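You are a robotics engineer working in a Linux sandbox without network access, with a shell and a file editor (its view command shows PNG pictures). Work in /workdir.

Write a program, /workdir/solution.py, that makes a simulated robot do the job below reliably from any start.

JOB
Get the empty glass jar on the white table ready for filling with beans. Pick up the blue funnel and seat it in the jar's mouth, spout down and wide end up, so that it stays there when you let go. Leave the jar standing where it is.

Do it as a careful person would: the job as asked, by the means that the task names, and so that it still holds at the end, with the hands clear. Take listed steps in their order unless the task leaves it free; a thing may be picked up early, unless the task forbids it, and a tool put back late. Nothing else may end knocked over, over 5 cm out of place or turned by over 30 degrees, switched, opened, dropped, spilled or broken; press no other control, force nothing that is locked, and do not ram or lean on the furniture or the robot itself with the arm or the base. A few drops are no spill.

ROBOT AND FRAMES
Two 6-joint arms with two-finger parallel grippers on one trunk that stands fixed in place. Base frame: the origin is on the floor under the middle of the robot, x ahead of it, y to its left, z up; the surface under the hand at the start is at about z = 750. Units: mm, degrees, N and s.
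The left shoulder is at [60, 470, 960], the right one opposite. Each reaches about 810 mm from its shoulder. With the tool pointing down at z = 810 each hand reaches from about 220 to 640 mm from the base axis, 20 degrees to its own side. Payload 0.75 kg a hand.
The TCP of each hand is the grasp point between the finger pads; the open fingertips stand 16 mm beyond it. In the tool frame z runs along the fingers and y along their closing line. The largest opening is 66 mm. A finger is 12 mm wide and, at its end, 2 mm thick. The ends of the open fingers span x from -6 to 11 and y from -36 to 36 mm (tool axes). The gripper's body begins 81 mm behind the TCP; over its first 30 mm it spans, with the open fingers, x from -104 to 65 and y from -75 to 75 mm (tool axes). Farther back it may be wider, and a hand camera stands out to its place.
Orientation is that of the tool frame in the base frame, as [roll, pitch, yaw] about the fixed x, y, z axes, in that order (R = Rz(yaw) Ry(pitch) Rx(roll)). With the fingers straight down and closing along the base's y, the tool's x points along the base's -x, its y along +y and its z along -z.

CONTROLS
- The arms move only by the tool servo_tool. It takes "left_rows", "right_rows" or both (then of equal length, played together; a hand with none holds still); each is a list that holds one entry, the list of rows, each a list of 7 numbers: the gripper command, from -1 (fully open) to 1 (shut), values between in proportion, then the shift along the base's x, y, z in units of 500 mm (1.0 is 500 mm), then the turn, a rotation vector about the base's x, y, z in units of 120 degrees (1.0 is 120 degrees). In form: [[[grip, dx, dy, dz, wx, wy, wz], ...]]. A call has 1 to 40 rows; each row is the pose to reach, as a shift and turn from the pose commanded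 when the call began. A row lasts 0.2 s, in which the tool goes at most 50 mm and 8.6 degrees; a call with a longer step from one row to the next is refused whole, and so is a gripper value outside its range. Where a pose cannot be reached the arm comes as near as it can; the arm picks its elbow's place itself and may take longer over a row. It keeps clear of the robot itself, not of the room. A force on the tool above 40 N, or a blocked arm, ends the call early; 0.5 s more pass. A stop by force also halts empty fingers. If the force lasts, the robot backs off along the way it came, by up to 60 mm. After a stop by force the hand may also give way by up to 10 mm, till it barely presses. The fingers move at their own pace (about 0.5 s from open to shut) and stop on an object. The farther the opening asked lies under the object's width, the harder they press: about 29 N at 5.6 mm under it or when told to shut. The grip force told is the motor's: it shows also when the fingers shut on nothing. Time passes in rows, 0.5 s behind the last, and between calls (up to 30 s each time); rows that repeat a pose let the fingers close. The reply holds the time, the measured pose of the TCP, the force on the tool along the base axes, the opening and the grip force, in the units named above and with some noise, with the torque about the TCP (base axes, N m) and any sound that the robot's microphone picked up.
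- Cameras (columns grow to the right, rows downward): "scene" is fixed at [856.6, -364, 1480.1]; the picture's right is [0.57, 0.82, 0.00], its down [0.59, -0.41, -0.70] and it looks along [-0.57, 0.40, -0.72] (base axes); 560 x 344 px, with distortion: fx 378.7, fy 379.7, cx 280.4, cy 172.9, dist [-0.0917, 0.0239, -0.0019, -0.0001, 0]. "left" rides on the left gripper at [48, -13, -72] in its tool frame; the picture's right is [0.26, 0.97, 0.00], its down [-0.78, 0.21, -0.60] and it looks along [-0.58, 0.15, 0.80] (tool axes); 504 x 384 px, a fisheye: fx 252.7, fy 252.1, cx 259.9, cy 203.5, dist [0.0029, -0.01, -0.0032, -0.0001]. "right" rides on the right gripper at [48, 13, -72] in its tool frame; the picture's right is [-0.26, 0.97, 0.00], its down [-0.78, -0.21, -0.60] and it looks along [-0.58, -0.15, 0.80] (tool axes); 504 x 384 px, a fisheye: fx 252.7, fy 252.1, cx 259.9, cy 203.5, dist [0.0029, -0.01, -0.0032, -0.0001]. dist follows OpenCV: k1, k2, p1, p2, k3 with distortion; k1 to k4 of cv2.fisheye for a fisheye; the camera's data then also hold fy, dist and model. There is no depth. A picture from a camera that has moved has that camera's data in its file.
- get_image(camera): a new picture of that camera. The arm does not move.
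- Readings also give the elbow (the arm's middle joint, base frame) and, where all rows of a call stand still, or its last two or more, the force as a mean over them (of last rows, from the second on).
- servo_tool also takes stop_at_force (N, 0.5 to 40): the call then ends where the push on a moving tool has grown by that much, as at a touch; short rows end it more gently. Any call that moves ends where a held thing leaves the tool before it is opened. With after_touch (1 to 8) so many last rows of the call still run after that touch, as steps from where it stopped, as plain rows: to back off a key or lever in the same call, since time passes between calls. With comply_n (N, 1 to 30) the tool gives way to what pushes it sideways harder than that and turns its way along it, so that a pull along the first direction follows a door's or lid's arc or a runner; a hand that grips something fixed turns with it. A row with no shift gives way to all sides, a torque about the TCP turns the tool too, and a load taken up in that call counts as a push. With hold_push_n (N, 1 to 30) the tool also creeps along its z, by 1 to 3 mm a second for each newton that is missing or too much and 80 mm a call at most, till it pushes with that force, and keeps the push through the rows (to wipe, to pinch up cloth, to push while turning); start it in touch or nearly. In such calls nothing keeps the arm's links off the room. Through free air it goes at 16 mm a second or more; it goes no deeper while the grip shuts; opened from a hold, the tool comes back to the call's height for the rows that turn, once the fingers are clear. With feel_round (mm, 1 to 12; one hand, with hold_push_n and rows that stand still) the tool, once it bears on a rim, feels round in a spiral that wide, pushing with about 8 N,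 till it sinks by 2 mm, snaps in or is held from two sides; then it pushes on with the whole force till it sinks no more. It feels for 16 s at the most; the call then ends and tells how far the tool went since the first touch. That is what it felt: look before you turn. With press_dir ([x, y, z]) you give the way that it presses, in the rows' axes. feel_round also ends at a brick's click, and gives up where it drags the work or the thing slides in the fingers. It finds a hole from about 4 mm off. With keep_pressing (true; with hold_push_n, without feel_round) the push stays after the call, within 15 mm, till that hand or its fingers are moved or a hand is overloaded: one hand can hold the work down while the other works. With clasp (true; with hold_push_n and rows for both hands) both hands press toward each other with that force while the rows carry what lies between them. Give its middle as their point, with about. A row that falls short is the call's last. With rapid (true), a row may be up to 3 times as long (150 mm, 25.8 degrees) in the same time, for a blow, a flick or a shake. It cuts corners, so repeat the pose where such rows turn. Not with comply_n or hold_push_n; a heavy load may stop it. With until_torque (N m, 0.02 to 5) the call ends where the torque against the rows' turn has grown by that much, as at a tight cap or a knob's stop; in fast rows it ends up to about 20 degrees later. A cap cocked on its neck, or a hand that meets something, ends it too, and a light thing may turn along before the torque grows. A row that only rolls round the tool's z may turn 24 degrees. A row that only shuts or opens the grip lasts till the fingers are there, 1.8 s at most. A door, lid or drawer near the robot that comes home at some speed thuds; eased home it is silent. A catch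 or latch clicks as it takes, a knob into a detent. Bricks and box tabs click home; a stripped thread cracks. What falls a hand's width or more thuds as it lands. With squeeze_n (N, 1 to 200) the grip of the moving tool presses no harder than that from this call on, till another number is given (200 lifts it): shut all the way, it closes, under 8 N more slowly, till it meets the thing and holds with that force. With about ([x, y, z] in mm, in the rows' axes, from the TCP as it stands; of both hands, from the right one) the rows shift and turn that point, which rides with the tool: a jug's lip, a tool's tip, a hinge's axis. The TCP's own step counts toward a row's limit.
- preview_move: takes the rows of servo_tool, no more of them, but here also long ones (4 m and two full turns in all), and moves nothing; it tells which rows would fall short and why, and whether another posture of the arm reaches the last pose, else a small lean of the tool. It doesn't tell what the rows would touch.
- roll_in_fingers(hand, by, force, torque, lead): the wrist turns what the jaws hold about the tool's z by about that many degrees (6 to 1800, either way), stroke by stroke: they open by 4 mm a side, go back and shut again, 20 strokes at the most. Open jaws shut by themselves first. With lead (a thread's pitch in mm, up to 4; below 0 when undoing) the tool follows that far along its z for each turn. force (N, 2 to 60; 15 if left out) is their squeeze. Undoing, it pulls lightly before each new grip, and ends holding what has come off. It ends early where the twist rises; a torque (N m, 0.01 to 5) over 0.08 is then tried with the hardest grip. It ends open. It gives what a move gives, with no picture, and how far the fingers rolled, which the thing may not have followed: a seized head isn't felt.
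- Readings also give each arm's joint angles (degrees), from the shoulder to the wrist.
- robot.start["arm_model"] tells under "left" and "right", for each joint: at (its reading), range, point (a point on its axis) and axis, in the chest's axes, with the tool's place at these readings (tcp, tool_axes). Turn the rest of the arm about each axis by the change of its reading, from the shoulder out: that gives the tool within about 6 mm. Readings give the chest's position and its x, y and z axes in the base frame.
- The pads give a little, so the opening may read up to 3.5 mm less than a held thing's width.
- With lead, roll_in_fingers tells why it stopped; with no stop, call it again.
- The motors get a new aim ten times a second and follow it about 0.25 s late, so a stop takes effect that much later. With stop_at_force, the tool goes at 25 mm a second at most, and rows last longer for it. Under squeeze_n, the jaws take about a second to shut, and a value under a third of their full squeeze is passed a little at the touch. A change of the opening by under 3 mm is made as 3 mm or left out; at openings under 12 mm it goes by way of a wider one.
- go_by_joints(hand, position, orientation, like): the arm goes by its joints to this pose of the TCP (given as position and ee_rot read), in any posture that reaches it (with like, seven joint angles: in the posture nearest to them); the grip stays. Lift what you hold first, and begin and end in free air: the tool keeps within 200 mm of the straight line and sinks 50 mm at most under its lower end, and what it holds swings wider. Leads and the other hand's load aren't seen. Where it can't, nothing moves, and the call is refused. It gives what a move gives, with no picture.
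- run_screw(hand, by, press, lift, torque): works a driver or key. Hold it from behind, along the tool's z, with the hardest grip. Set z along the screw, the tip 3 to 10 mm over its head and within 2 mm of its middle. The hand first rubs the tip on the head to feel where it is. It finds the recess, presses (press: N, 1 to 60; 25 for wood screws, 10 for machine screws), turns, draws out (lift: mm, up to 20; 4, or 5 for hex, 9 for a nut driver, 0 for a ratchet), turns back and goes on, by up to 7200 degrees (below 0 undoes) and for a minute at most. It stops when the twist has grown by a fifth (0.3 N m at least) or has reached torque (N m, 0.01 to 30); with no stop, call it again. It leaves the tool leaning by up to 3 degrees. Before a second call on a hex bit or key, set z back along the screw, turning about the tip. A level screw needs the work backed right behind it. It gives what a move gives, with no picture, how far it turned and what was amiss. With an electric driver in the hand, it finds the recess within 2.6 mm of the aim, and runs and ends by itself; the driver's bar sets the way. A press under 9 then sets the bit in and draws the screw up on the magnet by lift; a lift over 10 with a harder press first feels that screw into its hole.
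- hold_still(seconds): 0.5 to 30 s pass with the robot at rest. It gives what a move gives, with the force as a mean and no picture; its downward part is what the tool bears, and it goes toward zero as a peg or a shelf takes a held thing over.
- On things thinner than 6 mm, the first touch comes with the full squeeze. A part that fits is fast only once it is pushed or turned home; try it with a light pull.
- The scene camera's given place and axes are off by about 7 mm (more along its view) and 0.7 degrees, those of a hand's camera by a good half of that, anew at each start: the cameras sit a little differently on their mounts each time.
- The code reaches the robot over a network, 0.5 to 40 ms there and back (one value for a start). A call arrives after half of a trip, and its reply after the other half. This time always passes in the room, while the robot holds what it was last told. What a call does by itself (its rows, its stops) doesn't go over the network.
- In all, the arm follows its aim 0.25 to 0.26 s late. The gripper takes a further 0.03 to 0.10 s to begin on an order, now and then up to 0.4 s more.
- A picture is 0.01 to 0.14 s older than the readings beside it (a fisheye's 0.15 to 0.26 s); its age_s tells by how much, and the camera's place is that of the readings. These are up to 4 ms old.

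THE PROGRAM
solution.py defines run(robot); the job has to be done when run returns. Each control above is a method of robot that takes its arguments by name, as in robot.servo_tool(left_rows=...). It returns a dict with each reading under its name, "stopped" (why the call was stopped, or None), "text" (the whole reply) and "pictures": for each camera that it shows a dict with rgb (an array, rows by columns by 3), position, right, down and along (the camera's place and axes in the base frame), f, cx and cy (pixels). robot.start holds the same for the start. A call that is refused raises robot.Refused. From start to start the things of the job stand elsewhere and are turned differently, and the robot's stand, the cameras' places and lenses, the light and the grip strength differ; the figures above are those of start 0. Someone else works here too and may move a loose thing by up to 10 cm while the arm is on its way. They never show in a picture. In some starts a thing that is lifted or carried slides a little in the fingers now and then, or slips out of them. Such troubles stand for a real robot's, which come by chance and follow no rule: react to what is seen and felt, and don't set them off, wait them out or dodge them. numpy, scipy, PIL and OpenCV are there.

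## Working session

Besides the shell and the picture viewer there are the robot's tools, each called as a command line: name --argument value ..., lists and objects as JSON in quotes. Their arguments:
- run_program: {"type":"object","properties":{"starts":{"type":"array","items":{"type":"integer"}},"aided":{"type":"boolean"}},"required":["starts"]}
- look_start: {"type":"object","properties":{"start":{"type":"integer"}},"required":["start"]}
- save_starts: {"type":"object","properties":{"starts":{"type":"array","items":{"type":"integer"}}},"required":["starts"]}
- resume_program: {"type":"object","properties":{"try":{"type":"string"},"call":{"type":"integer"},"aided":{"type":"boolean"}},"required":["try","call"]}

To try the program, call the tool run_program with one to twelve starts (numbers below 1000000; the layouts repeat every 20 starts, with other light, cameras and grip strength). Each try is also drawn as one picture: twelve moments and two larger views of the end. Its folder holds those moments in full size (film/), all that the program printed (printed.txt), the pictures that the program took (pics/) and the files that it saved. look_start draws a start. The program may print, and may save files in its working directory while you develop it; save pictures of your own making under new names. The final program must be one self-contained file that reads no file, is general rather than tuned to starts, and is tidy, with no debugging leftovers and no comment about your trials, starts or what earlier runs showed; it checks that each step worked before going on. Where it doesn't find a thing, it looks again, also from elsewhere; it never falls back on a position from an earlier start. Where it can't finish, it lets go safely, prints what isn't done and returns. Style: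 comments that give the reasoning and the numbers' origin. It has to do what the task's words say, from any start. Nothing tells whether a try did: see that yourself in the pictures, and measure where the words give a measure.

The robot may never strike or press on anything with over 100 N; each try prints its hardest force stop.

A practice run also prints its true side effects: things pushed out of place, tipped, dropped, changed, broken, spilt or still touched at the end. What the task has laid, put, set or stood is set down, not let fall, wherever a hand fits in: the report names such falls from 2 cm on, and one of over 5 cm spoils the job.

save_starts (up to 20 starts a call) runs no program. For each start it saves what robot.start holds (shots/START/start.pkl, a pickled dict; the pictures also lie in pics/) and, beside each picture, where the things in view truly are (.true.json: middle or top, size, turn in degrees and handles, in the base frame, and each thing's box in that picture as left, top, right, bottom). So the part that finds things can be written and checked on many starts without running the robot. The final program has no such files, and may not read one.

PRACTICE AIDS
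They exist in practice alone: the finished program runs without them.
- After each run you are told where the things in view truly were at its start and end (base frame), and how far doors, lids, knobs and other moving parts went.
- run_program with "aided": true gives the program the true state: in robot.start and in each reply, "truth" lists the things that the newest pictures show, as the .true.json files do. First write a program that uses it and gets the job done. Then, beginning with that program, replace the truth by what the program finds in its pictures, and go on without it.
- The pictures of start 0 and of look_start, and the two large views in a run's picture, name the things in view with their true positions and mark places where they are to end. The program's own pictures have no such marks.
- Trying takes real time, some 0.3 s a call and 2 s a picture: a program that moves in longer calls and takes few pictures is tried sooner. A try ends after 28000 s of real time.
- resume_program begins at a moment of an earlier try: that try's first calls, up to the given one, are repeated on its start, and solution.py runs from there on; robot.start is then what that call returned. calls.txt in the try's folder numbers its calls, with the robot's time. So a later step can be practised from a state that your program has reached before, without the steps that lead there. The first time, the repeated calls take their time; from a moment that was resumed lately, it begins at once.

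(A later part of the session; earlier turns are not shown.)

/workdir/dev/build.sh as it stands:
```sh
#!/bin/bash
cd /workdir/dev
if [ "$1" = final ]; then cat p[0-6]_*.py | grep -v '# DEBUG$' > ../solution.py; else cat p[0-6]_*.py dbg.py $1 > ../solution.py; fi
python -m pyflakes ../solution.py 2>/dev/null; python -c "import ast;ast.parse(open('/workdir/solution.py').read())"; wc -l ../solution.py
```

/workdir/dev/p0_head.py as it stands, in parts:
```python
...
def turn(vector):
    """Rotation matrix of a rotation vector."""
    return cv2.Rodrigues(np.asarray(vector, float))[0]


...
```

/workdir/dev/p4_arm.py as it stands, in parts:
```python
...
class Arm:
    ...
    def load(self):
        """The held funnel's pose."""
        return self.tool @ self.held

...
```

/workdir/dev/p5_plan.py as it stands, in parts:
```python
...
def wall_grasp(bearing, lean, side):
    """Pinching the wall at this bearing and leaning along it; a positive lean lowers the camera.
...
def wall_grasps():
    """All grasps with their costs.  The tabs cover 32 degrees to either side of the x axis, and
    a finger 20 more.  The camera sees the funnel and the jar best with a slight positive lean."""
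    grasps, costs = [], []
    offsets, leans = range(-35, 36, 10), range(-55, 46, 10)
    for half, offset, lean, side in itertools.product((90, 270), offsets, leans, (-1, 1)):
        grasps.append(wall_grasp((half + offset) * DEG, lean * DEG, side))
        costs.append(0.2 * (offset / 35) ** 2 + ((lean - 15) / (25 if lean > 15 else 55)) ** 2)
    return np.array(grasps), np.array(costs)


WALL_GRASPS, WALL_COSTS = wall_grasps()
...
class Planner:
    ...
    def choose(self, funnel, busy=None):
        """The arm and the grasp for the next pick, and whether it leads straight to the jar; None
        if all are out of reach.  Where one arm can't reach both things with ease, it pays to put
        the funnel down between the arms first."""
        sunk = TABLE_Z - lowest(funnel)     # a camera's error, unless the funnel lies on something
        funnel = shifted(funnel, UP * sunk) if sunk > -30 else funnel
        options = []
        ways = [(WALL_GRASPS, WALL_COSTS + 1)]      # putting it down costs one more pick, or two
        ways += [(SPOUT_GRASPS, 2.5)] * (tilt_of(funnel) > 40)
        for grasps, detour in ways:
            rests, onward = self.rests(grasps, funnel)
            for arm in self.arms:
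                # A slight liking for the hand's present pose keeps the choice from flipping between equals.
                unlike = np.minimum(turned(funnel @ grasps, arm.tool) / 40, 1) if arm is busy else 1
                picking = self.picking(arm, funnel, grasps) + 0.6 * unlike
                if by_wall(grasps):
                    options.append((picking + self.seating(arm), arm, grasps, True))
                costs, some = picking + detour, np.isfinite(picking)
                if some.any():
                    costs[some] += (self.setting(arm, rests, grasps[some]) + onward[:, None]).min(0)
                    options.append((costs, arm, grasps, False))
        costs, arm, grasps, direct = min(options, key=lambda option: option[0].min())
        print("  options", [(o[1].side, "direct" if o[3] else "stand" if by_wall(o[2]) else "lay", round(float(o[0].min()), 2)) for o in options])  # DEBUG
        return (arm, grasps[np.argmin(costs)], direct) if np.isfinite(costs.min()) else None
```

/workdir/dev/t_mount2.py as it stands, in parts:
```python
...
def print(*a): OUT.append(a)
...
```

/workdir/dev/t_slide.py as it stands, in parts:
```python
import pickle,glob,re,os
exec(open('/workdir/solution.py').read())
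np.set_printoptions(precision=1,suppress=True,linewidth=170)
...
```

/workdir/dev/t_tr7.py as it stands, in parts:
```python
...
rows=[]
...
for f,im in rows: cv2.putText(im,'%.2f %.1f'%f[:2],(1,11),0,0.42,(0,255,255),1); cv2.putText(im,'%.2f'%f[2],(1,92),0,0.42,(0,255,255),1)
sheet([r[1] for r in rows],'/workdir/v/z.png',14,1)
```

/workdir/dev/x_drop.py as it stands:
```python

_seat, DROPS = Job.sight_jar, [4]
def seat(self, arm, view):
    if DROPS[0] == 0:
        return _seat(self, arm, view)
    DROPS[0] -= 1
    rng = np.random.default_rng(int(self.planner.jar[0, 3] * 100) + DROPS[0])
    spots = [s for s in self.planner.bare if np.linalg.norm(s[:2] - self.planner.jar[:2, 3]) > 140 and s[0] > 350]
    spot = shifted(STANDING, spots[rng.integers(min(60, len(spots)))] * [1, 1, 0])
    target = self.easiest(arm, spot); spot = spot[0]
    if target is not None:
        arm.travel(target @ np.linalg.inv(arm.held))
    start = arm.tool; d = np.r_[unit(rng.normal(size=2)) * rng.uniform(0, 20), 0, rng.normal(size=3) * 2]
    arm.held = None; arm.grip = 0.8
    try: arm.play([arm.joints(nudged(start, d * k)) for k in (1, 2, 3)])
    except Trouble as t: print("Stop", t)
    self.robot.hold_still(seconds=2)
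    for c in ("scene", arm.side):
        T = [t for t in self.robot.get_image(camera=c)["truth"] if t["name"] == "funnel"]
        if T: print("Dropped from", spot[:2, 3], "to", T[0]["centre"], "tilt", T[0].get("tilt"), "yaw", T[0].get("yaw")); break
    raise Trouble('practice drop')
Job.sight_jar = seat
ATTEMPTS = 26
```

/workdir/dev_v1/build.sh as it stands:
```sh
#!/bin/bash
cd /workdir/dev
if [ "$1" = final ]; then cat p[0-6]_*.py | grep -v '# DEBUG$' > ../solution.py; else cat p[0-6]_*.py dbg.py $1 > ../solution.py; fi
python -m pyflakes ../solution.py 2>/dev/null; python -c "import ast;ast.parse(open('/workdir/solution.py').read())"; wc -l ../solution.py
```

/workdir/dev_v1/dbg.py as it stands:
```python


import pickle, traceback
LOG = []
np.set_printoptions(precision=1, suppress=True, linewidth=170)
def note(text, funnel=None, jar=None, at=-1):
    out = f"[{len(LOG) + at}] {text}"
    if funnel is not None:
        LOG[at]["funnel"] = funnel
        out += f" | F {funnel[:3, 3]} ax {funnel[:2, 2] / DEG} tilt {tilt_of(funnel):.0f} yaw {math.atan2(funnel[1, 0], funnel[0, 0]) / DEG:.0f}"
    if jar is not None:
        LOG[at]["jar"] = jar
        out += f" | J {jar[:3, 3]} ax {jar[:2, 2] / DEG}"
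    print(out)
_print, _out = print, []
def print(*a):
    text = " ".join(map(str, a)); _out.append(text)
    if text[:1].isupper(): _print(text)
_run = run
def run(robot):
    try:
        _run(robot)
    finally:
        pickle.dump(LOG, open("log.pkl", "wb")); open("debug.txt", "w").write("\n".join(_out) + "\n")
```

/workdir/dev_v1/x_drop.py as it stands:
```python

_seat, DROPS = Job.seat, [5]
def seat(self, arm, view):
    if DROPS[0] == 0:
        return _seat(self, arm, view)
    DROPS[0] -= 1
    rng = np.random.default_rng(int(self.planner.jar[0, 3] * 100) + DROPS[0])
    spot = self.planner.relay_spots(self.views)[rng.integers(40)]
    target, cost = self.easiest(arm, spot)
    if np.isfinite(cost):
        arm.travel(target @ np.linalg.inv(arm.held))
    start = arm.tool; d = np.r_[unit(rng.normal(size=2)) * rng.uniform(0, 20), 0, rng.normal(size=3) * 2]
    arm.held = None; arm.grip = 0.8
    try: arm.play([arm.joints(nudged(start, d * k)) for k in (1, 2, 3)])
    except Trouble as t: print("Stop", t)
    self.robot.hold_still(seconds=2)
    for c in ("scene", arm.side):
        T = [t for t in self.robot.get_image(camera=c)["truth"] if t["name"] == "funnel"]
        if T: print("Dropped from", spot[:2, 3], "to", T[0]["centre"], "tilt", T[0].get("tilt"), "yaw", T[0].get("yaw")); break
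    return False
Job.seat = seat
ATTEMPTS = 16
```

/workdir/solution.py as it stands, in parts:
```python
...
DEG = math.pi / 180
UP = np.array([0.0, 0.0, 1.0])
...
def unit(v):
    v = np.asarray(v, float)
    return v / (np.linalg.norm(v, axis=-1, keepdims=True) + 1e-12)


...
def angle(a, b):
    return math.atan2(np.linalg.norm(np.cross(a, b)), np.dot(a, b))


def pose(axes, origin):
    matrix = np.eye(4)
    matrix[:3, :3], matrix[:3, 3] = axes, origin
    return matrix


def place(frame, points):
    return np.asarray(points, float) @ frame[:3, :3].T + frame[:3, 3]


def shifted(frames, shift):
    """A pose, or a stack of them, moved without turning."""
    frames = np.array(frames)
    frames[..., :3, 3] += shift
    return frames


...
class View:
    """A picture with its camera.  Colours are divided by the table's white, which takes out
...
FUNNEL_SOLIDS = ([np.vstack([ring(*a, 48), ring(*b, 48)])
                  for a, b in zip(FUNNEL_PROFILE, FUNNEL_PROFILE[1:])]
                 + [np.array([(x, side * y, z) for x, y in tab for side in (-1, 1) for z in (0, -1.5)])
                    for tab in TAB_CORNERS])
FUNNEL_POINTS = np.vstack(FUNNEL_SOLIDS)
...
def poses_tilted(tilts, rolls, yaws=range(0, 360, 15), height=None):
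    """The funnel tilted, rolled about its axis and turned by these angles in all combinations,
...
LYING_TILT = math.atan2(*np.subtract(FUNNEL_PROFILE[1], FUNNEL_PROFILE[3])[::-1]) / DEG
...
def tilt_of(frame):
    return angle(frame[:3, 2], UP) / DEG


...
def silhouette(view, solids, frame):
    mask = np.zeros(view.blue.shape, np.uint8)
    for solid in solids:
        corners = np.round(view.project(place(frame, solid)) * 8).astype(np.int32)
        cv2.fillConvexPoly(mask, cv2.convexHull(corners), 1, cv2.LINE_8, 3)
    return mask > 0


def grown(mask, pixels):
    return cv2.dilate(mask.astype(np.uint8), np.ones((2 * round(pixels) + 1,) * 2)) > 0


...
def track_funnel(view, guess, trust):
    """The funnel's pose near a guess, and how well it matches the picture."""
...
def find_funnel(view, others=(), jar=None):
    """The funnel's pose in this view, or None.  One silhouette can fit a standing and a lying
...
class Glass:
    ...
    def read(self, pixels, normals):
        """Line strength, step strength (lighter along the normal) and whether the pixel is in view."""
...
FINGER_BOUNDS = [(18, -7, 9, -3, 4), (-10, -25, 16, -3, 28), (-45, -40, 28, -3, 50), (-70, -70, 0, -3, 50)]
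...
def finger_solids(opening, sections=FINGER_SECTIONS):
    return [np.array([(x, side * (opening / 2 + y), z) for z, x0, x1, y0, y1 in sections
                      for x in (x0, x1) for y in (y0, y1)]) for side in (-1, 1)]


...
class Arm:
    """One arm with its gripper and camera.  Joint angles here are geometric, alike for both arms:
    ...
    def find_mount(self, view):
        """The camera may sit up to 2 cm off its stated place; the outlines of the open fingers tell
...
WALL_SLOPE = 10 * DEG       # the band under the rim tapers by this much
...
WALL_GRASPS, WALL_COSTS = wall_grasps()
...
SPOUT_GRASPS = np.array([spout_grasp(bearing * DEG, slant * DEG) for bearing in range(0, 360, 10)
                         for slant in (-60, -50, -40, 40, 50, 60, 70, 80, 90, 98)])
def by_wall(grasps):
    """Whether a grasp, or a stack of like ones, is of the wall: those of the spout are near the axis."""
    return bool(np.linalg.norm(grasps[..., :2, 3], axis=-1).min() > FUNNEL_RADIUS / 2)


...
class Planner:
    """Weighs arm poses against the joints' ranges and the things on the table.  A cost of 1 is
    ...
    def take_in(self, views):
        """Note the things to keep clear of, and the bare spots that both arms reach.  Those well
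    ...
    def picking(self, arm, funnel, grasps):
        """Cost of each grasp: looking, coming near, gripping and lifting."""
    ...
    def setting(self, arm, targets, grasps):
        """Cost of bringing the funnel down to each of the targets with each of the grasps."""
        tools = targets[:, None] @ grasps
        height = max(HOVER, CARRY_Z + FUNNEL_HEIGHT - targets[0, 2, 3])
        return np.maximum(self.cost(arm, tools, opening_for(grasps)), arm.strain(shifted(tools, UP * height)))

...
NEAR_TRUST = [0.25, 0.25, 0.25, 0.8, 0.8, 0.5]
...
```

run_program --starts '[2181,3182,4183,5184,6185,7186,8187,9188,10189,11190,12191,13198]' --aided false

```text
start 2181: the program ran to its end; ended at 223 s after 159 calls; force stops 0; side effects: none; picture: runs/029_start2181/film.png
truly, at the start (base frame, mm): funnel middle [345.0, 0.0, 786.0], turned 61.0 degrees; jar top [410.0, -179.0, 756.0], turned -139.0 degrees; glass jar middle [410.0, -179.0, 806.0], turned -139.0 degrees; bowl middle [571.0, -185.0, 779.0], turned -90.0 degrees; glass stopper middle [552.0, -463.0, 772.0], turned -90.0 degrees
truly, at the end (base frame, mm): funnel middle [404.0, -179.0, 856.0], turned -12.0 degrees; sponge middle [365.0, 516.0, 766.0]; bowl middle [525.0, 515.0, 779.0], turned -90.0 degrees; glass stopper middle [552.0, -463.0, 772.0], turned -90.0 degrees; glass jar middle [410.0, -179.0, 806.0], turned -139.0 degrees; flour scoop middle [242.0, -795.0, 771.0], turned -10.0 degrees
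Looking again: the funnel is not where it was a moment ago
Looking again: the right arm was stopped: stopped in row 9 (right hand): the held thing left the tool; the commanded pose is now the measured one
Looking again: the funnel is not in the fingers
The funnel sits in the jar's mouth.

start 3182: the program ran to its end; ended at 111 s after 98 calls; force stops 0; side effects: none; picture: runs/029_start3182/film.png
truly, at the start (base frame, mm): funnel middle [604.0, 269.0, 786.0], turned 165.0 degrees; glass jar middle [508.0, -117.0, 806.0], turned -85.0 degrees; sponge middle [415.0, 566.0, 766.0]
truly, at the end (base frame, mm): funnel middle [513.0, -118.0, 856.0], turned 171.0 degrees; sponge middle [415.0, 566.0, 766.0]; bowl middle [575.0, 565.0, 779.0], turned -90.0 degrees; flour scoop middle [292.0, -745.0, 771.0], turned -10.0 degrees; glass stopper middle [602.0, -413.0, 772.0], turned -90.0 degrees
The funnel sits in the jar's mouth.

start 4183: the program ran to its end; ended at 50 s after 45 calls; force stops 0; side effects: none; picture: runs/029_start4183/film.png
truly, at the start (base frame, mm): funnel middle [347.0, 102.0, 786.0], turned -156.0 degrees; glass jar middle [425.0, -140.0, 806.0], turned 68.0 degrees; glass stopper middle [502.0, -413.0, 772.0], turned -90.0 degrees; bowl middle [663.0, -135.0, 779.0], turned -90.0 degrees
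truly, at the end (base frame, mm): funnel middle [431.0, -140.0, 856.0], turned -179.0 degrees; sponge middle [315.0, 566.0, 766.0]; bowl middle [475.0, 565.0, 779.0], turned -90.0 degrees; glass stopper middle [502.0, -413.0, 772.0], turned -90.0 degrees; flour scoop middle [192.0, -745.0, 771.0], turned -10.0 degrees; kitchen scale middle [419.0, -746.0, 759.0], turned -92.0 degrees; glass jar middle [426.0, -140.0, 806.0], turned 68.0 degrees; kitchen scale tare button middle [331.0, -798.0, 769.0], slid to -0.0 (shut 0.0, open 2.0)
truly, parts that move: kitchen scale tare button slides from 0 (shut) to 2 (open) mm: -0 at the start, -0 to -0 on the way, -0 at the end
The funnel sits in the jar's mouth.

start 5184: the program ran to its end; ended at 80 s after 65 calls; force stops 0; side effects: none; picture: runs/029_start5184/film.png
truly, at the start (base frame, mm): funnel middle [314.0, 214.0, 786.0], turned 175.0 degrees; jar top [399.0, -41.0, 756.0], turned 48.0 degrees; glass jar middle [399.0, -41.0, 806.0], turned 48.0 degrees; bowl middle [475.0, 515.0, 779.0], turned -90.0 degrees; sponge middle [315.0, 516.0, 766.0]; bowl middle [602.0, -32.0, 779.0], turned -90.0 degrees
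truly, at the end (base frame, mm): funnel middle [402.0, -43.0, 856.0], turned 148.0 degrees; jar top [399.0, -41.0, 756.0], turned 48.0 degrees; sponge middle [315.0, 516.0, 766.0]; bowl middle [475.0, 515.0, 779.0], turned -90.0 degrees; glass stopper middle [502.0, -463.0, 772.0], turned -90.0 degrees
Looking again: the funnel is not where it was a moment ago
The funnel sits in the jar's mouth.

start 6185: the program ran to its end; ended at 56 s after 48 calls; force stops 0; side effects: none; picture: runs/029_start6185/film.png
truly, at the start (base frame, mm): funnel middle [422.0, 243.0, 786.0], turned -44.0 degrees; glass jar middle [456.0, 10.0, 806.0], turned -29.0 degrees
truly, at the end (base frame, mm): funnel middle [451.0, 11.0, 855.0], turned -9.0 degrees; jar top [456.0, 10.0, 756.0], turned -29.0 degrees; sponge middle [415.0, 566.0, 766.0]; flour scoop middle [292.0, -745.0, 771.0], turned -10.0 degrees; bowl middle [575.0, 565.0, 779.0], turned -90.0 degrees; glass stopper middle [602.0, -413.0, 772.0], turned -90.0 degrees
The funnel sits in the jar's mouth.

start 7186: the program ran to its end; ended at 126 s after 104 calls; force stops 0; side effects: none; picture: runs/029_start7186/film.png
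truly, at the start (base frame, mm): funnel middle [563.0, 96.0, 786.0], turned -66.0 degrees; glass jar middle [478.0, -139.0, 806.0], turned -177.0 degrees; glass stopper middle [502.0, -413.0, 772.0], turned -90.0 degrees; bowl middle [664.0, -135.0, 779.0], turned -90.0 degrees
truly, at the end (base frame, mm): funnel middle [479.0, -135.0, 856.0], turned -120.0 degrees; jar top [478.0, -139.0, 756.0], turned -177.0 degrees; sponge middle [315.0, 566.0, 766.0]; bowl middle [475.0, 565.0, 779.0], turned -90.0 degrees; glass stopper middle [502.0, -413.0, 772.0], turned -90.0 degrees; flour scoop middle [192.0, -745.0, 771.0], turned -10.0 degrees; kitchen scale middle [419.0, -746.0, 759.0], turned -92.0 degrees
truly, parts that move: kitchen scale tare button slides from 0 (shut) to 2 (open) mm: -0 at the start, -0 to -0 on the way, -0 at the end
Looking again: the funnel is not where it was a moment ago
The funnel sits in the jar's mouth.

start 8187: the program ran to its end; ended at 109 s after 95 calls; force stops 0; side effects: none; picture: runs/029_start8187/film.png
truly, at the start (base frame, mm): funnel middle [551.0, 139.0, 786.0], turned -74.0 degrees; glass jar middle [561.0, -65.0, 806.0], turned 91.0 degrees
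truly, at the end (base frame, mm): funnel middle [562.0, -61.0, 856.0], turned -107.0 degrees; jar top [561.0, -65.0, 756.0], turned 91.0 degrees; glass stopper middle [552.0, -413.0, 772.0], turned -90.0 degrees; flour scoop middle [242.0, -745.0, 771.0], turned -10.0 degrees
truly, parts that move: kitchen scale tare button slides from 0 (shut) to 2 (open) mm: -0 at the start, -0 to -0 on the way, -0 at the end
The funnel sits in the jar's mouth.

start 9188: the program ran to its end; ended at 49 s after 48 calls; force stops 0; side effects: none; picture: runs/029_start9188/film.png
truly, at the start (base frame, mm): funnel middle [339.0, 252.0, 786.0], turned -1.0 degrees; jar top [443.0, 112.0, 756.0], turned 60.0 degrees; glass stopper middle [502.0, -463.0, 772.0], turned -90.0 degrees; kitchen scale middle [419.0, -796.0, 759.0], turned -92.0 degrees; glass jar middle [443.0, 112.0, 806.0], turned 60.0 degrees
truly, at the end (base frame, mm): funnel middle [438.0, 115.0, 856.0], turned -31.0 degrees; jar top [443.0, 112.0, 756.0], turned 60.0 degrees; sponge middle [315.0, 516.0, 766.0]; glass stopper middle [502.0, -463.0, 772.0], turned -90.0 degrees; bowl middle [475.0, 515.0, 779.0], turned -90.0 degrees
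The funnel sits in the jar's mouth.

start 10189: the program ran to its end; ended at 49 s after 44 calls; force stops 0; side effects: none; picture: runs/029_start10189/film.png
truly, at the start (base frame, mm): funnel middle [471.0, -45.0, 786.0], turned -54.0 degrees; jar top [347.0, -227.0, 756.0], turned 6.0 degrees; glass jar middle [347.0, -227.0, 806.0], turned 6.0 degrees; glass stopper middle [502.0, -413.0, 772.0], turned -90.0 degrees
truly, at the end (base frame, mm): funnel middle [344.0, -223.0, 856.0], turned -50.0 degrees; sponge middle [315.0, 566.0, 766.0]; bowl middle [475.0, 565.0, 779.0], turned -90.0 degrees; glass stopper middle [502.0, -413.0, 772.0], turned -90.0 degrees; glass jar middle [347.0, -227.0, 806.0], turned 6.0 degrees; flour scoop middle [192.0, -745.0, 771.0], turned -10.0 degrees; kitchen scale middle [419.0, -746.0, 759.0], turned -92.0 degrees; kitchen scale tare button middle [332.0, -798.0, 769.0], slid to -0.0 (shut 0.0, open 2.0)
truly, parts that move: kitchen scale tare button slides from 0 (shut) to 2 (open) mm: -0 at the start, -0 to -0 on the way, -0 at the end
The funnel sits in the jar's mouth.

start 11190: the program ran to its end; ended at 52 s after 47 calls; force stops 0; side effects: none; picture: runs/029_start11190/film.png
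truly, at the start (base frame, mm): funnel middle [301.0, -101.0, 786.0], turned -98.0 degrees; glass jar middle [437.0, -174.0, 806.0], turned -95.0 degrees; bowl middle [562.0, -185.0, 779.0], turned -90.0 degrees
truly, at the end (base frame, mm): funnel middle [433.0, -172.0, 856.0], turned -31.0 degrees; sponge middle [315.0, 516.0, 766.0]; bowl middle [475.0, 515.0, 779.0], turned -90.0 degrees; glass stopper middle [502.0, -463.0, 772.0], turned -90.0 degrees; glass jar middle [437.0, -174.0, 806.0], turned -95.0 degrees
The funnel sits in the jar's mouth.

start 12191: the program ran to its end; ended at 52 s after 44 calls; force stops 0; side effects: none; picture: runs/029_start12191/film.png
truly, at the start (base frame, mm): funnel middle [445.0, 36.0, 786.0], turned -45.0 degrees; jar top [363.0, -179.0, 756.0], turned 146.0 degrees; glass jar middle [363.0, -179.0, 806.0], turned 146.0 degrees; bowl middle [532.0, -185.0, 779.0], turned -90.0 degrees
truly, at the end (base frame, mm): funnel middle [359.0, -177.0, 856.0], turned -46.0 degrees; sponge middle [315.0, 516.0, 766.0]; bowl middle [475.0, 515.0, 779.0], turned -90.0 degrees; glass stopper middle [502.0, -463.0, 772.0], turned -90.0 degrees; glass jar middle [363.0, -179.0, 806.0], turned 146.0 degrees
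The funnel sits in the jar's mouth.

start 13198: the program ran to its end; ended at 102 s after 95 calls; force stops 0; side effects: none; picture: runs/029_start13198/film.png
truly, at the start (base frame, mm): funnel middle [255.0, 14.0, 777.0], turned -94.0 degrees; glass jar middle [336.0, -168.0, 806.0], turned 145.0 degrees; glass stopper middle [552.0, -413.0, 772.0], turned -90.0 degrees; bowl middle [522.0, -135.0, 779.0], turned -90.0 degrees
truly, at the end (base frame, mm): funnel middle [338.0, -165.0, 856.0], turned -118.0 degrees; jar top [336.0, -168.0, 756.0], turned 145.0 degrees; glass stopper middle [552.0, -413.0, 772.0], turned -90.0 degrees; glass jar middle [336.0, -168.0, 806.0], turned 145.0 degrees; flour scoop middle [242.0, -745.0, 771.0], turned -10.0 degrees; kitchen scale middle [469.0, -746.0, 759.0], turned -92.0 degrees
truly, parts that move: kitchen scale tare button slides from 0 (shut) to 2 (open) mm: -0 at the start, -0 to -0 on the way, -0 at the end
The funnel sits in the jar's mouth.
```

View /workdir/runs/029_start2181/film.png

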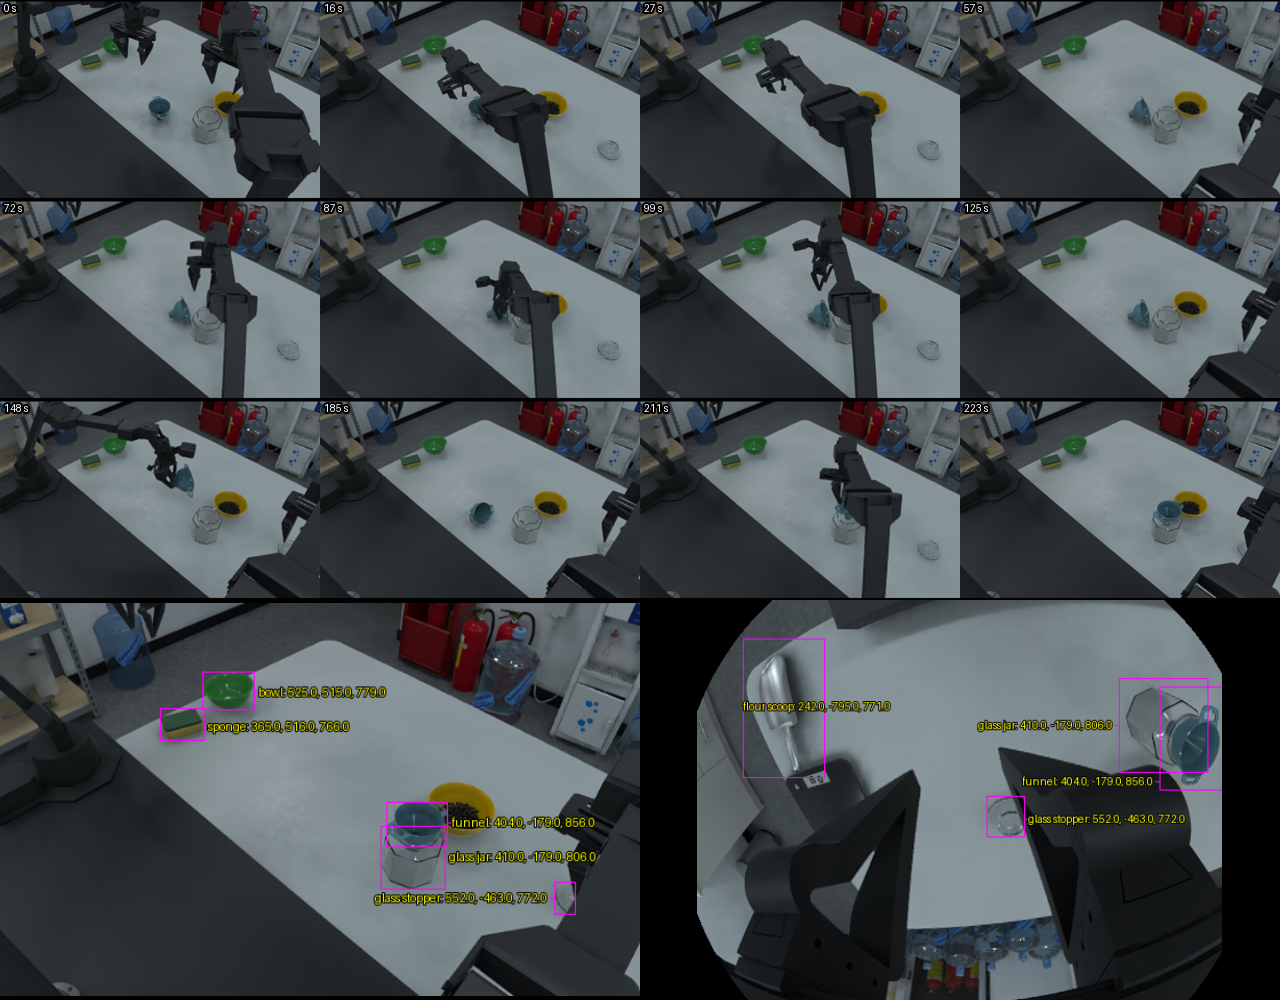

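```bash
cd /workdir; python - <<'EOF'
import glob,json,os
for f in sorted(glob.glob('/workdir/runs/029_start2181/pics/*.json')):
    if 'scene' in f: continue
    j=json.load(open(f)); print(os.path.basename(f)[:-5],[round(v) for v in j['position']],[round(v,2) for v in j['along']],end=' | ')
EOF
```

```text
000_left [236, 42, 1140] [0.57, 0.16, -0.8] | 000_right [297, -221, 1159] [0.57, -0.16, -0.81] | 002_left [236, 42, 1140] [0.57, 0.16, -0.8] | 003_right [297, -221, 1159] [0.57, -0.16, -0.81] | 008_right [243, -26, 978] [0.53, 0.63, -0.57] | 012_right [240, -32, 954] [0.54, 0.61, -0.58] | 015_right [247, -29, 914] [0.55, 0.61, -0.57] | 022_left [256, 460, 1139] [0.57, 0.13, -0.81] | 023_right [235, -34, 1014] [0.54, 0.62, -0.57] | 029_left [294, 55, 928] [0.67, -0.49, -0.55] | 038_right [472, -84, 964] [-0.44, -0.5, -0.74] | 045_right [450, -173, 969] [-0.29, 0.56, -0.78] | 051_right [440, -149, 948] [-0.29, 0.54, -0.79] | 053_right [423, -137, 914] [-0.29, 0.56, -0.78] | 055_right [407, -122, 881] [-0.28, 0.56, -0.78] | 058_right [405, -118, 880] [-0.29, 0.56, -0.77] | 063_right [402, -115, 886] [-0.28, 0.55, -0.79] | 066_right [402, -114, 886] [-0.28, 0.55, -0.79] | 069_right [406, -111, 1037] [-0.27, 0.55, -0.79] | 073_left [254, 458, 1152] [0.59, 0.15, -0.79] | 074_right [406, -111, 1037] [-0.27, 0.55, -0.79] | 079_right [443, -81, 975] [-0.36, -0.52, -0.77] | 086_left [292, 54, 932] [0.6, -0.56, -0.57] | 090_left [326, 50, 898] [0.51, -0.65, -0.57] | 093_left [332, 41, 861] [0.5, -0.65, -0.58] | 096_left [327, 42, 860] [0.5, -0.65, -0.57] | 099_left [334, 29, 822] [0.5, -0.64, -0.58] | 101_left [334, 29, 822] [0.5, -0.64, -0.58] | 104_left [334, 27, 1002] [0.49, -0.64, -0.59] | 108_left [354, 109, 911] [-0.13, -0.69, -0.71] | 110_left [353, 110, 886] [-0.12, -0.72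, -0.69] | 113_left [353, 110, 883] [-0.12, -0.72, -0.69] | 115_left [353, 110, 879] [-0.12, -0.72, -0.69] | 117_left [353, 111, 876] [-0.12, -0.71, -0.69] | 119_left [353, 110, 873] [-0.12, -0.72, -0.69] | 121_left [353, 110, 870] [-0.12, -0.72, -0.68] | 123_left [353, 110, 867] [-0.12, -0.72, -0.68] | 125_left [353, 110, 864] [-0.12, -0.72, -0.69] | 127_left [353, 110, 863] [-0.12, -0.72, -0.68] | 130_left [353, 110, 860] [-0.12, -0.72, -0.68] | 132_left [354, 112, 856] [-0.11, -0.72, -0.68] | 138_left [332, 134, 1028] [-0.11, -0.71, -0.69] | 139_right [259, -462, 1155] [0.54, -0.11, -0.84] | 144_right [290, -130, 959] [0.48, 0.67, -0.56] | 148_right [297, -107, 936] [0.51, 0.66, -0.55] | 150_right [298, -85, 911] [0.51, 0.68, -0.53] | 152_right [299, -54, 882] [0.51, 0.68, -0.53] | 155_right [300, -52, 882] [0.51, 0.69, -0.52] | 157_right [301, -51, 1015] [0.51, 0.68, -0.53] | 160_right [399, -179, 1041] [0.47, -0.06, -0.88] | 162_right [368, -137, 1043] [0.42, -0.02, -0.91] | 165_right [364, -134, 999] [0.42, -0.03, -0.91] | 167_right [363, -133, 982] [0.43, -0.03, -0.9] | 169_right [362, -134, 979] [0.43, -0.03, -0.9] | 171_right [362, -133, 976] [0.42, -0.04, -0.9] | 173_right [363, -132, 974] [0.43, -0.04, -0.9] | 175_right [362, -133, 971] [0.42, -0.04, -0.91] | 178_right [369, -127, 1029] [0.42, -0.04, -0.91] | 
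```

```bash
cd /workdir; cat > dev/t_slip.py <<'EOF'
import json,sys
from PIL import Image
exec(open('/workdir/solution.py').read())
np.set_printoptions(precision=1,suppress=True,linewidth=170)
def V(d,n):
    p=json.load(open(d+n+'.json')); p['rgb']=np.array(Image.open(d+n+'.png').convert('RGB')); return View(p)
def tool_of(v,side):
    s=1 if side=='left' else -1
    M=np.column_stack([[0.26*s,0.97,0],[-0.78,0.21*s,-0.6],[-0.58,0.15*s,0.8]]); u,_,vt=np.linalg.svd(M); M=u@vt
    R=v.axes@M.T; return pose(R,v.origin-R@np.array([48,-13*s,-72.]))
class A(Arm):
    tool=None; opening=66
    def __init__(s,side): s.mount=np.array([48,-13 if side=='left' else 13,-72.]); s.mount_proof=0
ims=[]
for d,side,opens,first,seq in (('/workdir/runs/029_start2181/pics/','right',('000_right','008_right','023_right'),'045_right',('051_right','053_right','055_right','058_right','063_right','066_right','069_right')),
                         ('/workdir/runs/026_start162/pics/','left',('000_left','009_left','024_left'),'040_left',('044_left','047_left','052_left','056_left','058_left','060_left','065_left'))):
    a=A(side)
    for n in opens:
        v=V(d,n); a.tool=tool_of(v,side); a.find_mount(v)
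    print('mount',a.mount,a.mount_proof)
    def look(n,op):
        v=V(d,n); t=tool_of(v,side); v.origin=place(t,a.mount)
        v.covered=grown(v.dark,1)&silhouette(v,finger_solids(op,FINGER_BOUNDS),t); return v,t
    v,t=look(first,66); f=find_funnel(v)
    for i,n in enumerate(seq):
        v,t=look(n,36 if i<5 else 3)
        if i<6:
            f,m=track_funnel(v,f,NEAR_TRUST); g=np.linalg.inv(f)@t; tip=place(g,[0,0,16]); o=unit(tip*[1,1,0])
            print(n,round(m,2),'F',f[:3,3],'tilt',round(tilt_of(f)),'tip r %.1f depth %.1f'%(np.hypot(*tip[:2]),-tip[2]),'bearing %.0f'%(math.atan2(tip[1],tip[0])/DEG),'lean %.0f'%math.degrees(math.atan2(g[:3,2]@np.cross(UP,o),-g[2,2])),'closing vs normal %.0f'%(angle(g[:3,1]*np.sign(g[:3,1]@o),o*math.cos(WALL_SLOPE)-UP*math.sin(WALL_SLOPE))/DEG))
        if i>=3:
            im=np.clip(v.rgb[:,:,::-1]*220,0,255).astype(np.uint8).copy()
            if i<6: cv2.drawContours(im,cv2.findContours(silhouette(v,FUNNEL_SOLIDS,f).astype(np.uint8),cv2.RETR_EXTERNAL,cv2.CHAIN_APPROX_NONE)[0],-1,(0,0,255),1)
            cv2.putText(im,n,(5,25),0,0.8,(0,0,255),2); ims.append(im)
cv2.imwrite('/workdir/v/z.png',cv2.resize(np.vstack([np.hstack(ims[:4]),np.hstack(ims[4:])]),None,fx=0.9,fy=0.9,interpolation=cv2.INTER_AREA))
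EOF
python dev/t_slip.py
```

```text
mount [ 46.9  16.6 -78.7] 231
051_right 0.77 F [418.7 -57.  795.6] tilt 63 tip r 59.5 depth -56.9 bearing 97 lean 51 closing vs normal 28
053_right 0.8 F [418.9 -58.2 795.9] tilt 63 tip r 48.0 depth -21.4 bearing 115 lean 55 closing vs normal 10
055_right 0.88 F [415.8 -56.6 795.4] tilt 63 tip r 40.9 depth 9.6 bearing 140 lean 56 closing vs normal 14
058_right 0.87 F [413.3 -54.1 797. ] tilt 62 tip r 40.8 depth 11.9 bearing 142 lean 54 closing vs normal 18
063_right 0.9 F [410.5 -49.1 796.1] tilt 63 tip r 41.9 depth 8.0 bearing 137 lean 56 closing vs normal 12
066_right 0.89 F [409.4 -47.8 800.3] tilt 59 tip r 41.2 depth 6.8 bearing 135 lean 52 closing vs normal 17
mount [ 47.9 -14.  -77.5] 252
044_left 0.88 F [559.1 258.3 801.8] tilt 51 tip r 59.0 depth -57.6 bearing -46 lean -51 closing vs normal 28
047_left 0.88 F [558.9 258.9 802.4] tilt 51 tip r 46.3 depth -22.5 bearing -63 lean -54 closing vs normal 12
052_left 0.73 F [551.5 262.1 802.4] tilt 52 tip r 40.4 depth 9.4 bearing -96 lean -55 closing vs normal 20
056_left 0.72 F [545.7 262.4 802.8] tilt 51 tip r 42.5 depth 9.8 bearing -95 lean -55 closing vs normal 19
058_left 0.73 F [543.7 263.1 804.5] tilt 49 tip r 41.8 depth 11.9 bearing -92 lean -53 closing vs normal 16
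060_left 0.96 F [542.3 265.1 806.2] tilt 46 tip r 41.1 depth 8.0 bearing -86 lean -50 closing vs normal 19
```

View /workdir/v/z.png

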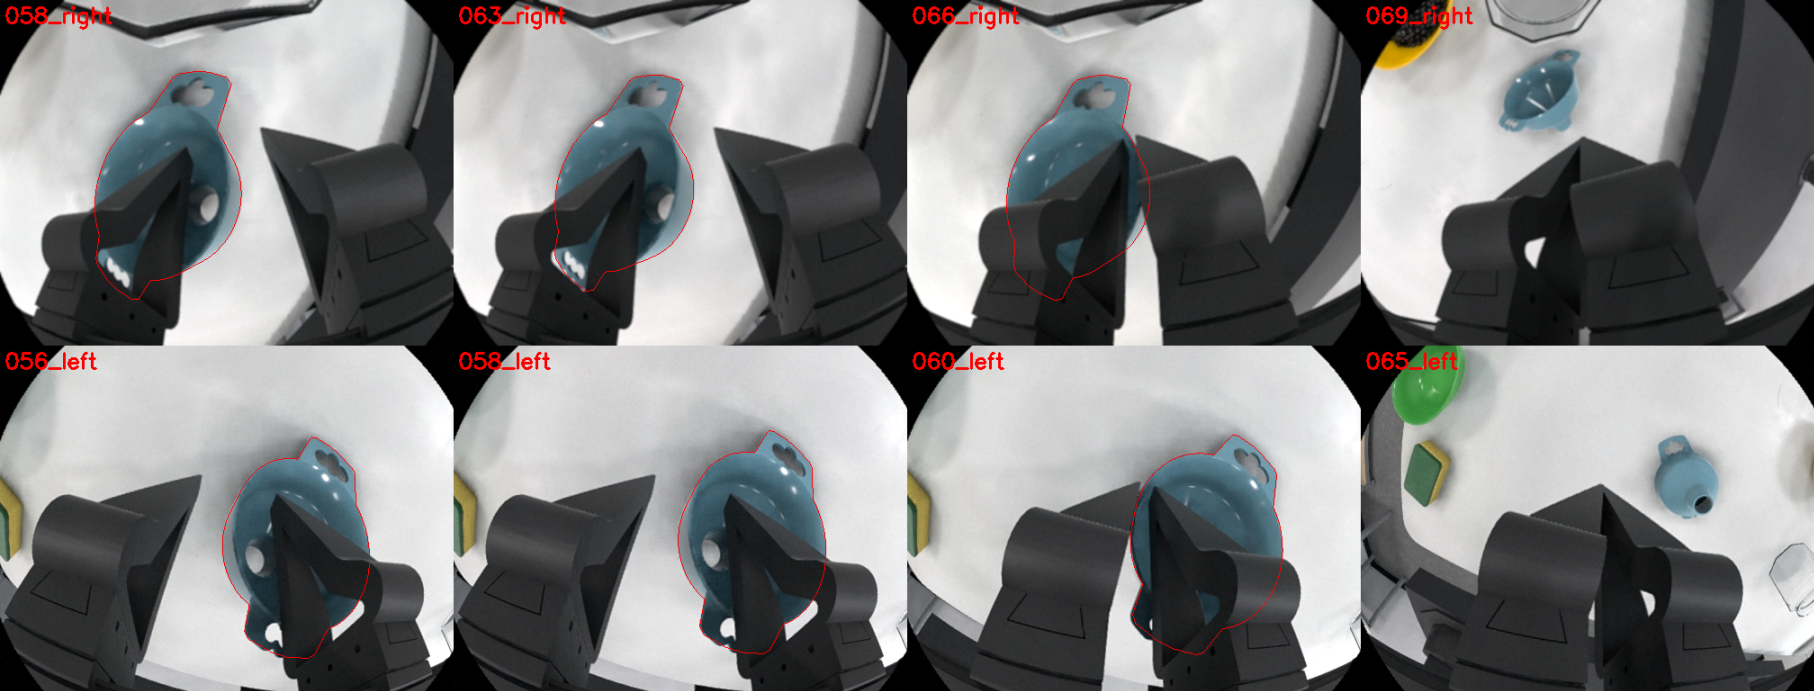

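```bash
cd /workdir; cat > dev/t_alt.py <<'EOF'
import pickle,types,sys,json,glob
exec(open('/workdir/solution.py').read())
np.set_printoptions(precision=1,suppress=True,linewidth=170)
LEAN=np.array([l for _,_,l,_ in itertools.product((90,270),range(-35,36,10),range(-55,46,10),(-1,1))])
rng=np.random.default_rng(0); rows=[]
for i in range(20):
    start=pickle.load(open(f'/workdir/shots/{i}/start.pkl','rb'))
    robot=types.SimpleNamespace(start=start)
    arms=[Arm(robot,s,dict(start)) for s in ('left','right')]
    t=json.load(open(sorted(glob.glob(f'/workdir/shots/{i}/pics/*scene*.true.json'))[0]))
    t=t if isinstance(t,list) else t.get('things',t)
    T={e['name']:e for e in t}
    P=Planner(arms); P.jar=pose(np.eye(3),[*T['glass jar']['centre'][:2],862]); P.take_in([View(start['pictures']['scene'])])
    seating={a:P.seating(a) for a in arms}
    for k in range(8):
        c=np.array(T['funnel']['centre'][:2])+unit(rng.normal(size=2))*rng.uniform(40,100)
        if np.linalg.norm(c-P.jar[:2,3])<115 or c[0]<230: continue
        f=shifted(poses_tilted([LYING_TILT],[rng.uniform(0,360)],[rng.uniform(0,360)])[0],[*c,0])
        wall=np.full(len(LEAN),np.inf); spout=np.inf
        for grasps,detour in ((WALL_GRASPS,WALL_COSTS+1),(SPOUT_GRASPS,2.5)):
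            rests,onward=P.rests(grasps,f)
            for a in arms:
                p=P.picking(a,f,grasps); costs=p+detour; some=np.isfinite(p)
                if some.any(): costs[some]+=(P.setting(a,rests,grasps[some])+onward[:,None]).min(0)
                if by_wall(grasps): wall=np.minimum(wall,np.minimum(costs,p+seating[a]))
                else: spout=min(spout,costs.min())
        rows.append((wall[LEAN==-55].min(),wall[LEAN==-45].min(),wall[(LEAN>-45)].min(),spout))
R=np.array(rows); pickle.dump(R,open('/workdir/dev/alt.pkl','wb'))
print(len(R),'chosen',np.bincount(R.argmin(1),minlength=4),'none',np.isinf(R.min(1)).sum())
print(R[R.argmin(1)==0])
for extra in (0.5,1,1.5,2): print(extra,np.bincount((R+[extra,0,0,0]).argmin(1),minlength=4))
EOF
timeout 560 python dev/t_alt.py
```

```text
139 chosen [  6   6 117  10] none 1
[[2.8 2.8 inf 4.2]
 [inf inf inf inf]
 [3.9 inf inf 4.6]
 [4.1 inf inf 4.9]
 [3.2 3.5 4.1 inf]
 [2.8 3.4 3.1 4.9]]
0.5 [  3   8 118  10]
1 [  1   8 118  12]
1.5 [  1   8 118  12]
2 [  1   8 118  12]
```

```bash
cd /workdir; python - <<'EOF'
f='dev/p5_plan.py'; s=open(f).read()
old=s[s.index('    """All grasps with their costs.'):s.index("    return np.array(grasps), np.array(costs)")]
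print(old)
new='''    """All grasps with their costs.  The tabs cover 32 degrees to either side of the x axis, and
    a finger 20 more.  The camera sees the funnel and the jar best with a slight positive lean.
    Beyond 45 degrees the inner finger meets the curved wall early and the pinch is shallow."""
    grasps, costs = [], []
    offsets, leans = range(-35, 36, 10), range(-55, 46, 10)
    for half, offset, lean, side in itertools.product((90, 270), offsets, leans, (-1, 1)):
        grasps.append(wall_grasp((half + offset) * DEG, lean * DEG, side))
        costs.append(0.2 * (offset / 35) ** 2 + ((lean - 15) / (25 if lean > 15 else 55)) ** 2
                     + 1.2 * (abs(lean) > 45))
'''
open(f,'w').write(s.replace(old,new))
EOF
dev/build.sh final; cat > dev/t_none.py <<'EOF'
import pickle,types,sys,json,glob
exec(open('/workdir/solution.py').read())
np.set_printoptions(precision=1,suppress=True,linewidth=170)
rng=np.random.default_rng(1); n=0; bad=[]
for i in range(20):
    start=pickle.load(open(f'/workdir/shots/{i}/start.pkl','rb'))
    robot=types.SimpleNamespace(start=start)
    arms=[Arm(robot,s,dict(start)) for s in ('left','right')]
    t=json.load(open(sorted(glob.glob(f'/workdir/shots/{i}/pics/*scene*.true.json'))[0]))
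    t=t if isinstance(t,list) else t.get('things',t)
    T={e['name']:e for e in t}
    P=Planner(arms); P.jar=pose(np.eye(3),[*T['glass jar']['centre'][:2],862]); P.take_in([View(start['pictures']['scene'])])
    for k in range(100):
        c=np.array(T['funnel']['centre'][:2])+unit(rng.normal(size=2))*rng.uniform(40,110)
        yaw=rng.uniform(0,360)
        f=shifted(poses_tilted([LYING_TILT],[rng.uniform(0,360)],[yaw])[0],[*c,0])
        pts=place(f,FUNNEL_POINTS)
        if np.linalg.norm(pts[:,:2]-P.jar[:2,3],axis=1).min()<58 or pts[:,0].min()<150: continue
        n+=1
        if not any(np.isfinite(P.picking(a,f,g)).any() for g in (WALL_GRASPS,SPOUT_GRASPS) for a in arms):
            bad.append((i,f)); print(i,c,'mouth toward',round(yaw),'jar',P.jar[:2,3],'tab x-axis z %.2f'%f[2,0])
print(n,len(bad)); pickle.dump(bad,open('/workdir/dev/none.pkl','wb'))
EOF
timeout 560 python dev/t_none.py
```

```text
    """All grasps with their costs.  The tabs cover 32 degrees to either side of the x axis, and
    a finger 20 more.  The camera sees the funnel and the jar best with a slight positive lean."""
    grasps, costs = [], []
    offsets, leans = range(-35, 36, 10), range(-55, 46, 10)
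    for half, offset, lean, side in itertools.product((90, 270), offsets, leans, (-1, 1)):
        grasps.append(wall_grasp((half + offset) * DEG, lean * DEG, side))
        costs.append(0.2 * (offset / 35) ** 2 + ((lean - 15) / (25 if lean > 15 else 55)) ** 2)

1327 ../solution.py
0 [543.9 166.7] mouth toward 2 jar [ 482. -170.] tab x-axis z 0.07
0 [522.    5.3] mouth toward 326 jar [ 482. -170.] tab x-axis z -0.71
2 [708.9 277.8] mouth toward 284 jar [ 508. -117.] tab x-axis z -0.26
2 [670.4 271.4] mouth toward 315 jar [ 508. -117.] tab x-axis z -0.07
6 [584.4 198.7] mouth toward 318 jar [ 478. -139.] tab x-axis z -0.49
6 [668.4  80.6] mouth toward 349 jar [ 478. -139.] tab x-axis z 0.39
6 [572.3  33.3] mouth toward 288 jar [ 478. -139.] tab x-axis z -0.07
6 [557.5 175.4] mouth toward 307 jar [ 478. -139.] tab x-axis z 0.36
6 [629.7  19.5] mouth toward 106 jar [ 478. -139.] tab x-axis z 0.38
6 [597.1  56.6] mouth toward 275 jar [ 478. -139.] tab x-axis z 0.05
6 [606.   73.7] mouth toward 263 jar [ 478. -139.] tab x-axis z -0.69
6 [661.1  63.2] mouth toward 237 jar [ 478. -139.] tab x-axis z 0.37
7 [509.6 143.3] mouth toward 329 jar [561. -65.] tab x-axis z -0.07
7 [612.6  92.4] mouth toward 267 jar [561. -65.] tab x-axis z -0.69
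9 [ 536.3 -120.1] mouth toward 62 jar [ 347. -227.] tab x-axis z 0.09
9 [483.  -98.7] mouth toward 10 jar [ 347. -227.] tab x-axis z 0.09
9 [ 513.3 -119.8] mouth toward 47 jar [ 347. -227.] tab x-axis z -0.55
12 [523.3 148.6] mouth toward 10 jar [391.  62.] tab x-axis z -0.60
12 [529.9 124.1] mouth toward 350 jar [391.  62.] tab x-axis z 0.23
12 [530.4  98.6] mouth toward 352 jar [391.  62.] tab x-axis z -0.81
12 [594.  205.6] mouth toward 316 jar [391.  62.] tab x-axis z -0.61
12 [488. 141.] mouth toward 298 jar [391.  62.] tab x-axis z 0.07
12 [592.4 124. ] mouth toward 299 jar [391.  62.] tab x-axis z 0.23
12 [520.2  78.5] mouth toward 355 jar [391.  62.] tab x-axis z 0.84
13 [578.4 394.4] mouth toward 340 jar [411. -55.] tab x-axis z -0.37
14 [497.6  25.6] mouth toward 353 jar [ 339. -217.] tab x-axis z -0.36
18 [243.6 -74.5] mouth toward 274 jar [ 336. -168.] tab x-axis z -0.10
19 [ 404.6 -176.4] mouth toward 252 jar [ 377. -273.] tab x-axis z -0.81
1911 28
```

```bash
cd /workdir; python - <<'EOF'
f='dev/p5_plan.py'; s=open(f).read()
old="""        ways += [(SPOUT_GRASPS, 2.5)] * (tilt_of(funnel) > 40)
"""
new="""        if tilt_of(funnel) > 40:
            # The spout lies so low that the fingers must close level; being round, it allows any bearing.
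            level = pose(turn(UP * math.atan2(funnel[2, 1], funnel[2, 0])), 0)
            ways.append((level @ SPOUT_GRASPS, 2.5))
"""
assert old in s
open(f,'w').write(s.replace(old,new))
EOF
dev/build.sh final; sed -i 's/for g in (WALL_GRASPS,SPOUT_GRASPS) for a in arms/for g in (WALL_GRASPS,pose(turn(UP*math.atan2(f[2,1],f[2,0])),0)@SPOUT_GRASPS) for a in arms/' dev/t_none.py; timeout 560 python dev/t_none.py
```

```text
1330 ../solution.py
2 [708.9 277.8] mouth toward 284 jar [ 508. -117.] tab x-axis z -0.26
6 [629.7  19.5] mouth toward 106 jar [ 478. -139.] tab x-axis z 0.38
6 [606.   73.7] mouth toward 263 jar [ 478. -139.] tab x-axis z -0.69
6 [661.1  63.2] mouth toward 237 jar [ 478. -139.] tab x-axis z 0.37
7 [612.6  92.4] mouth toward 267 jar [561. -65.] tab x-axis z -0.69
9 [ 536.3 -120.1] mouth toward 62 jar [ 347. -227.] tab x-axis z 0.09
9 [483.  -98.7] mouth toward 10 jar [ 347. -227.] tab x-axis z 0.09
9 [ 513.3 -119.8] mouth toward 47 jar [ 347. -227.] tab x-axis z -0.55
11 [445.  -49.6] mouth toward 3 jar [ 363. -179.] tab x-axis z 0.56
12 [523.3 148.6] mouth toward 10 jar [391.  62.] tab x-axis z -0.60
12 [529.9 124.1] mouth toward 350 jar [391.  62.] tab x-axis z 0.23
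12 [530.4  98.6] mouth toward 352 jar [391.  62.] tab x-axis z -0.81
12 [520.2  78.5] mouth toward 355 jar [391.  62.] tab x-axis z 0.84
18 [243.6 -74.5] mouth toward 274 jar [ 336. -168.] tab x-axis z -0.10
19 [ 404.6 -176.4] mouth toward 252 jar [ 377. -273.] tab x-axis z -0.81
1911 15
```

```bash
cd /workdir; dev/build.sh x_drop.py
```

```text
1411 ../solution.py
```

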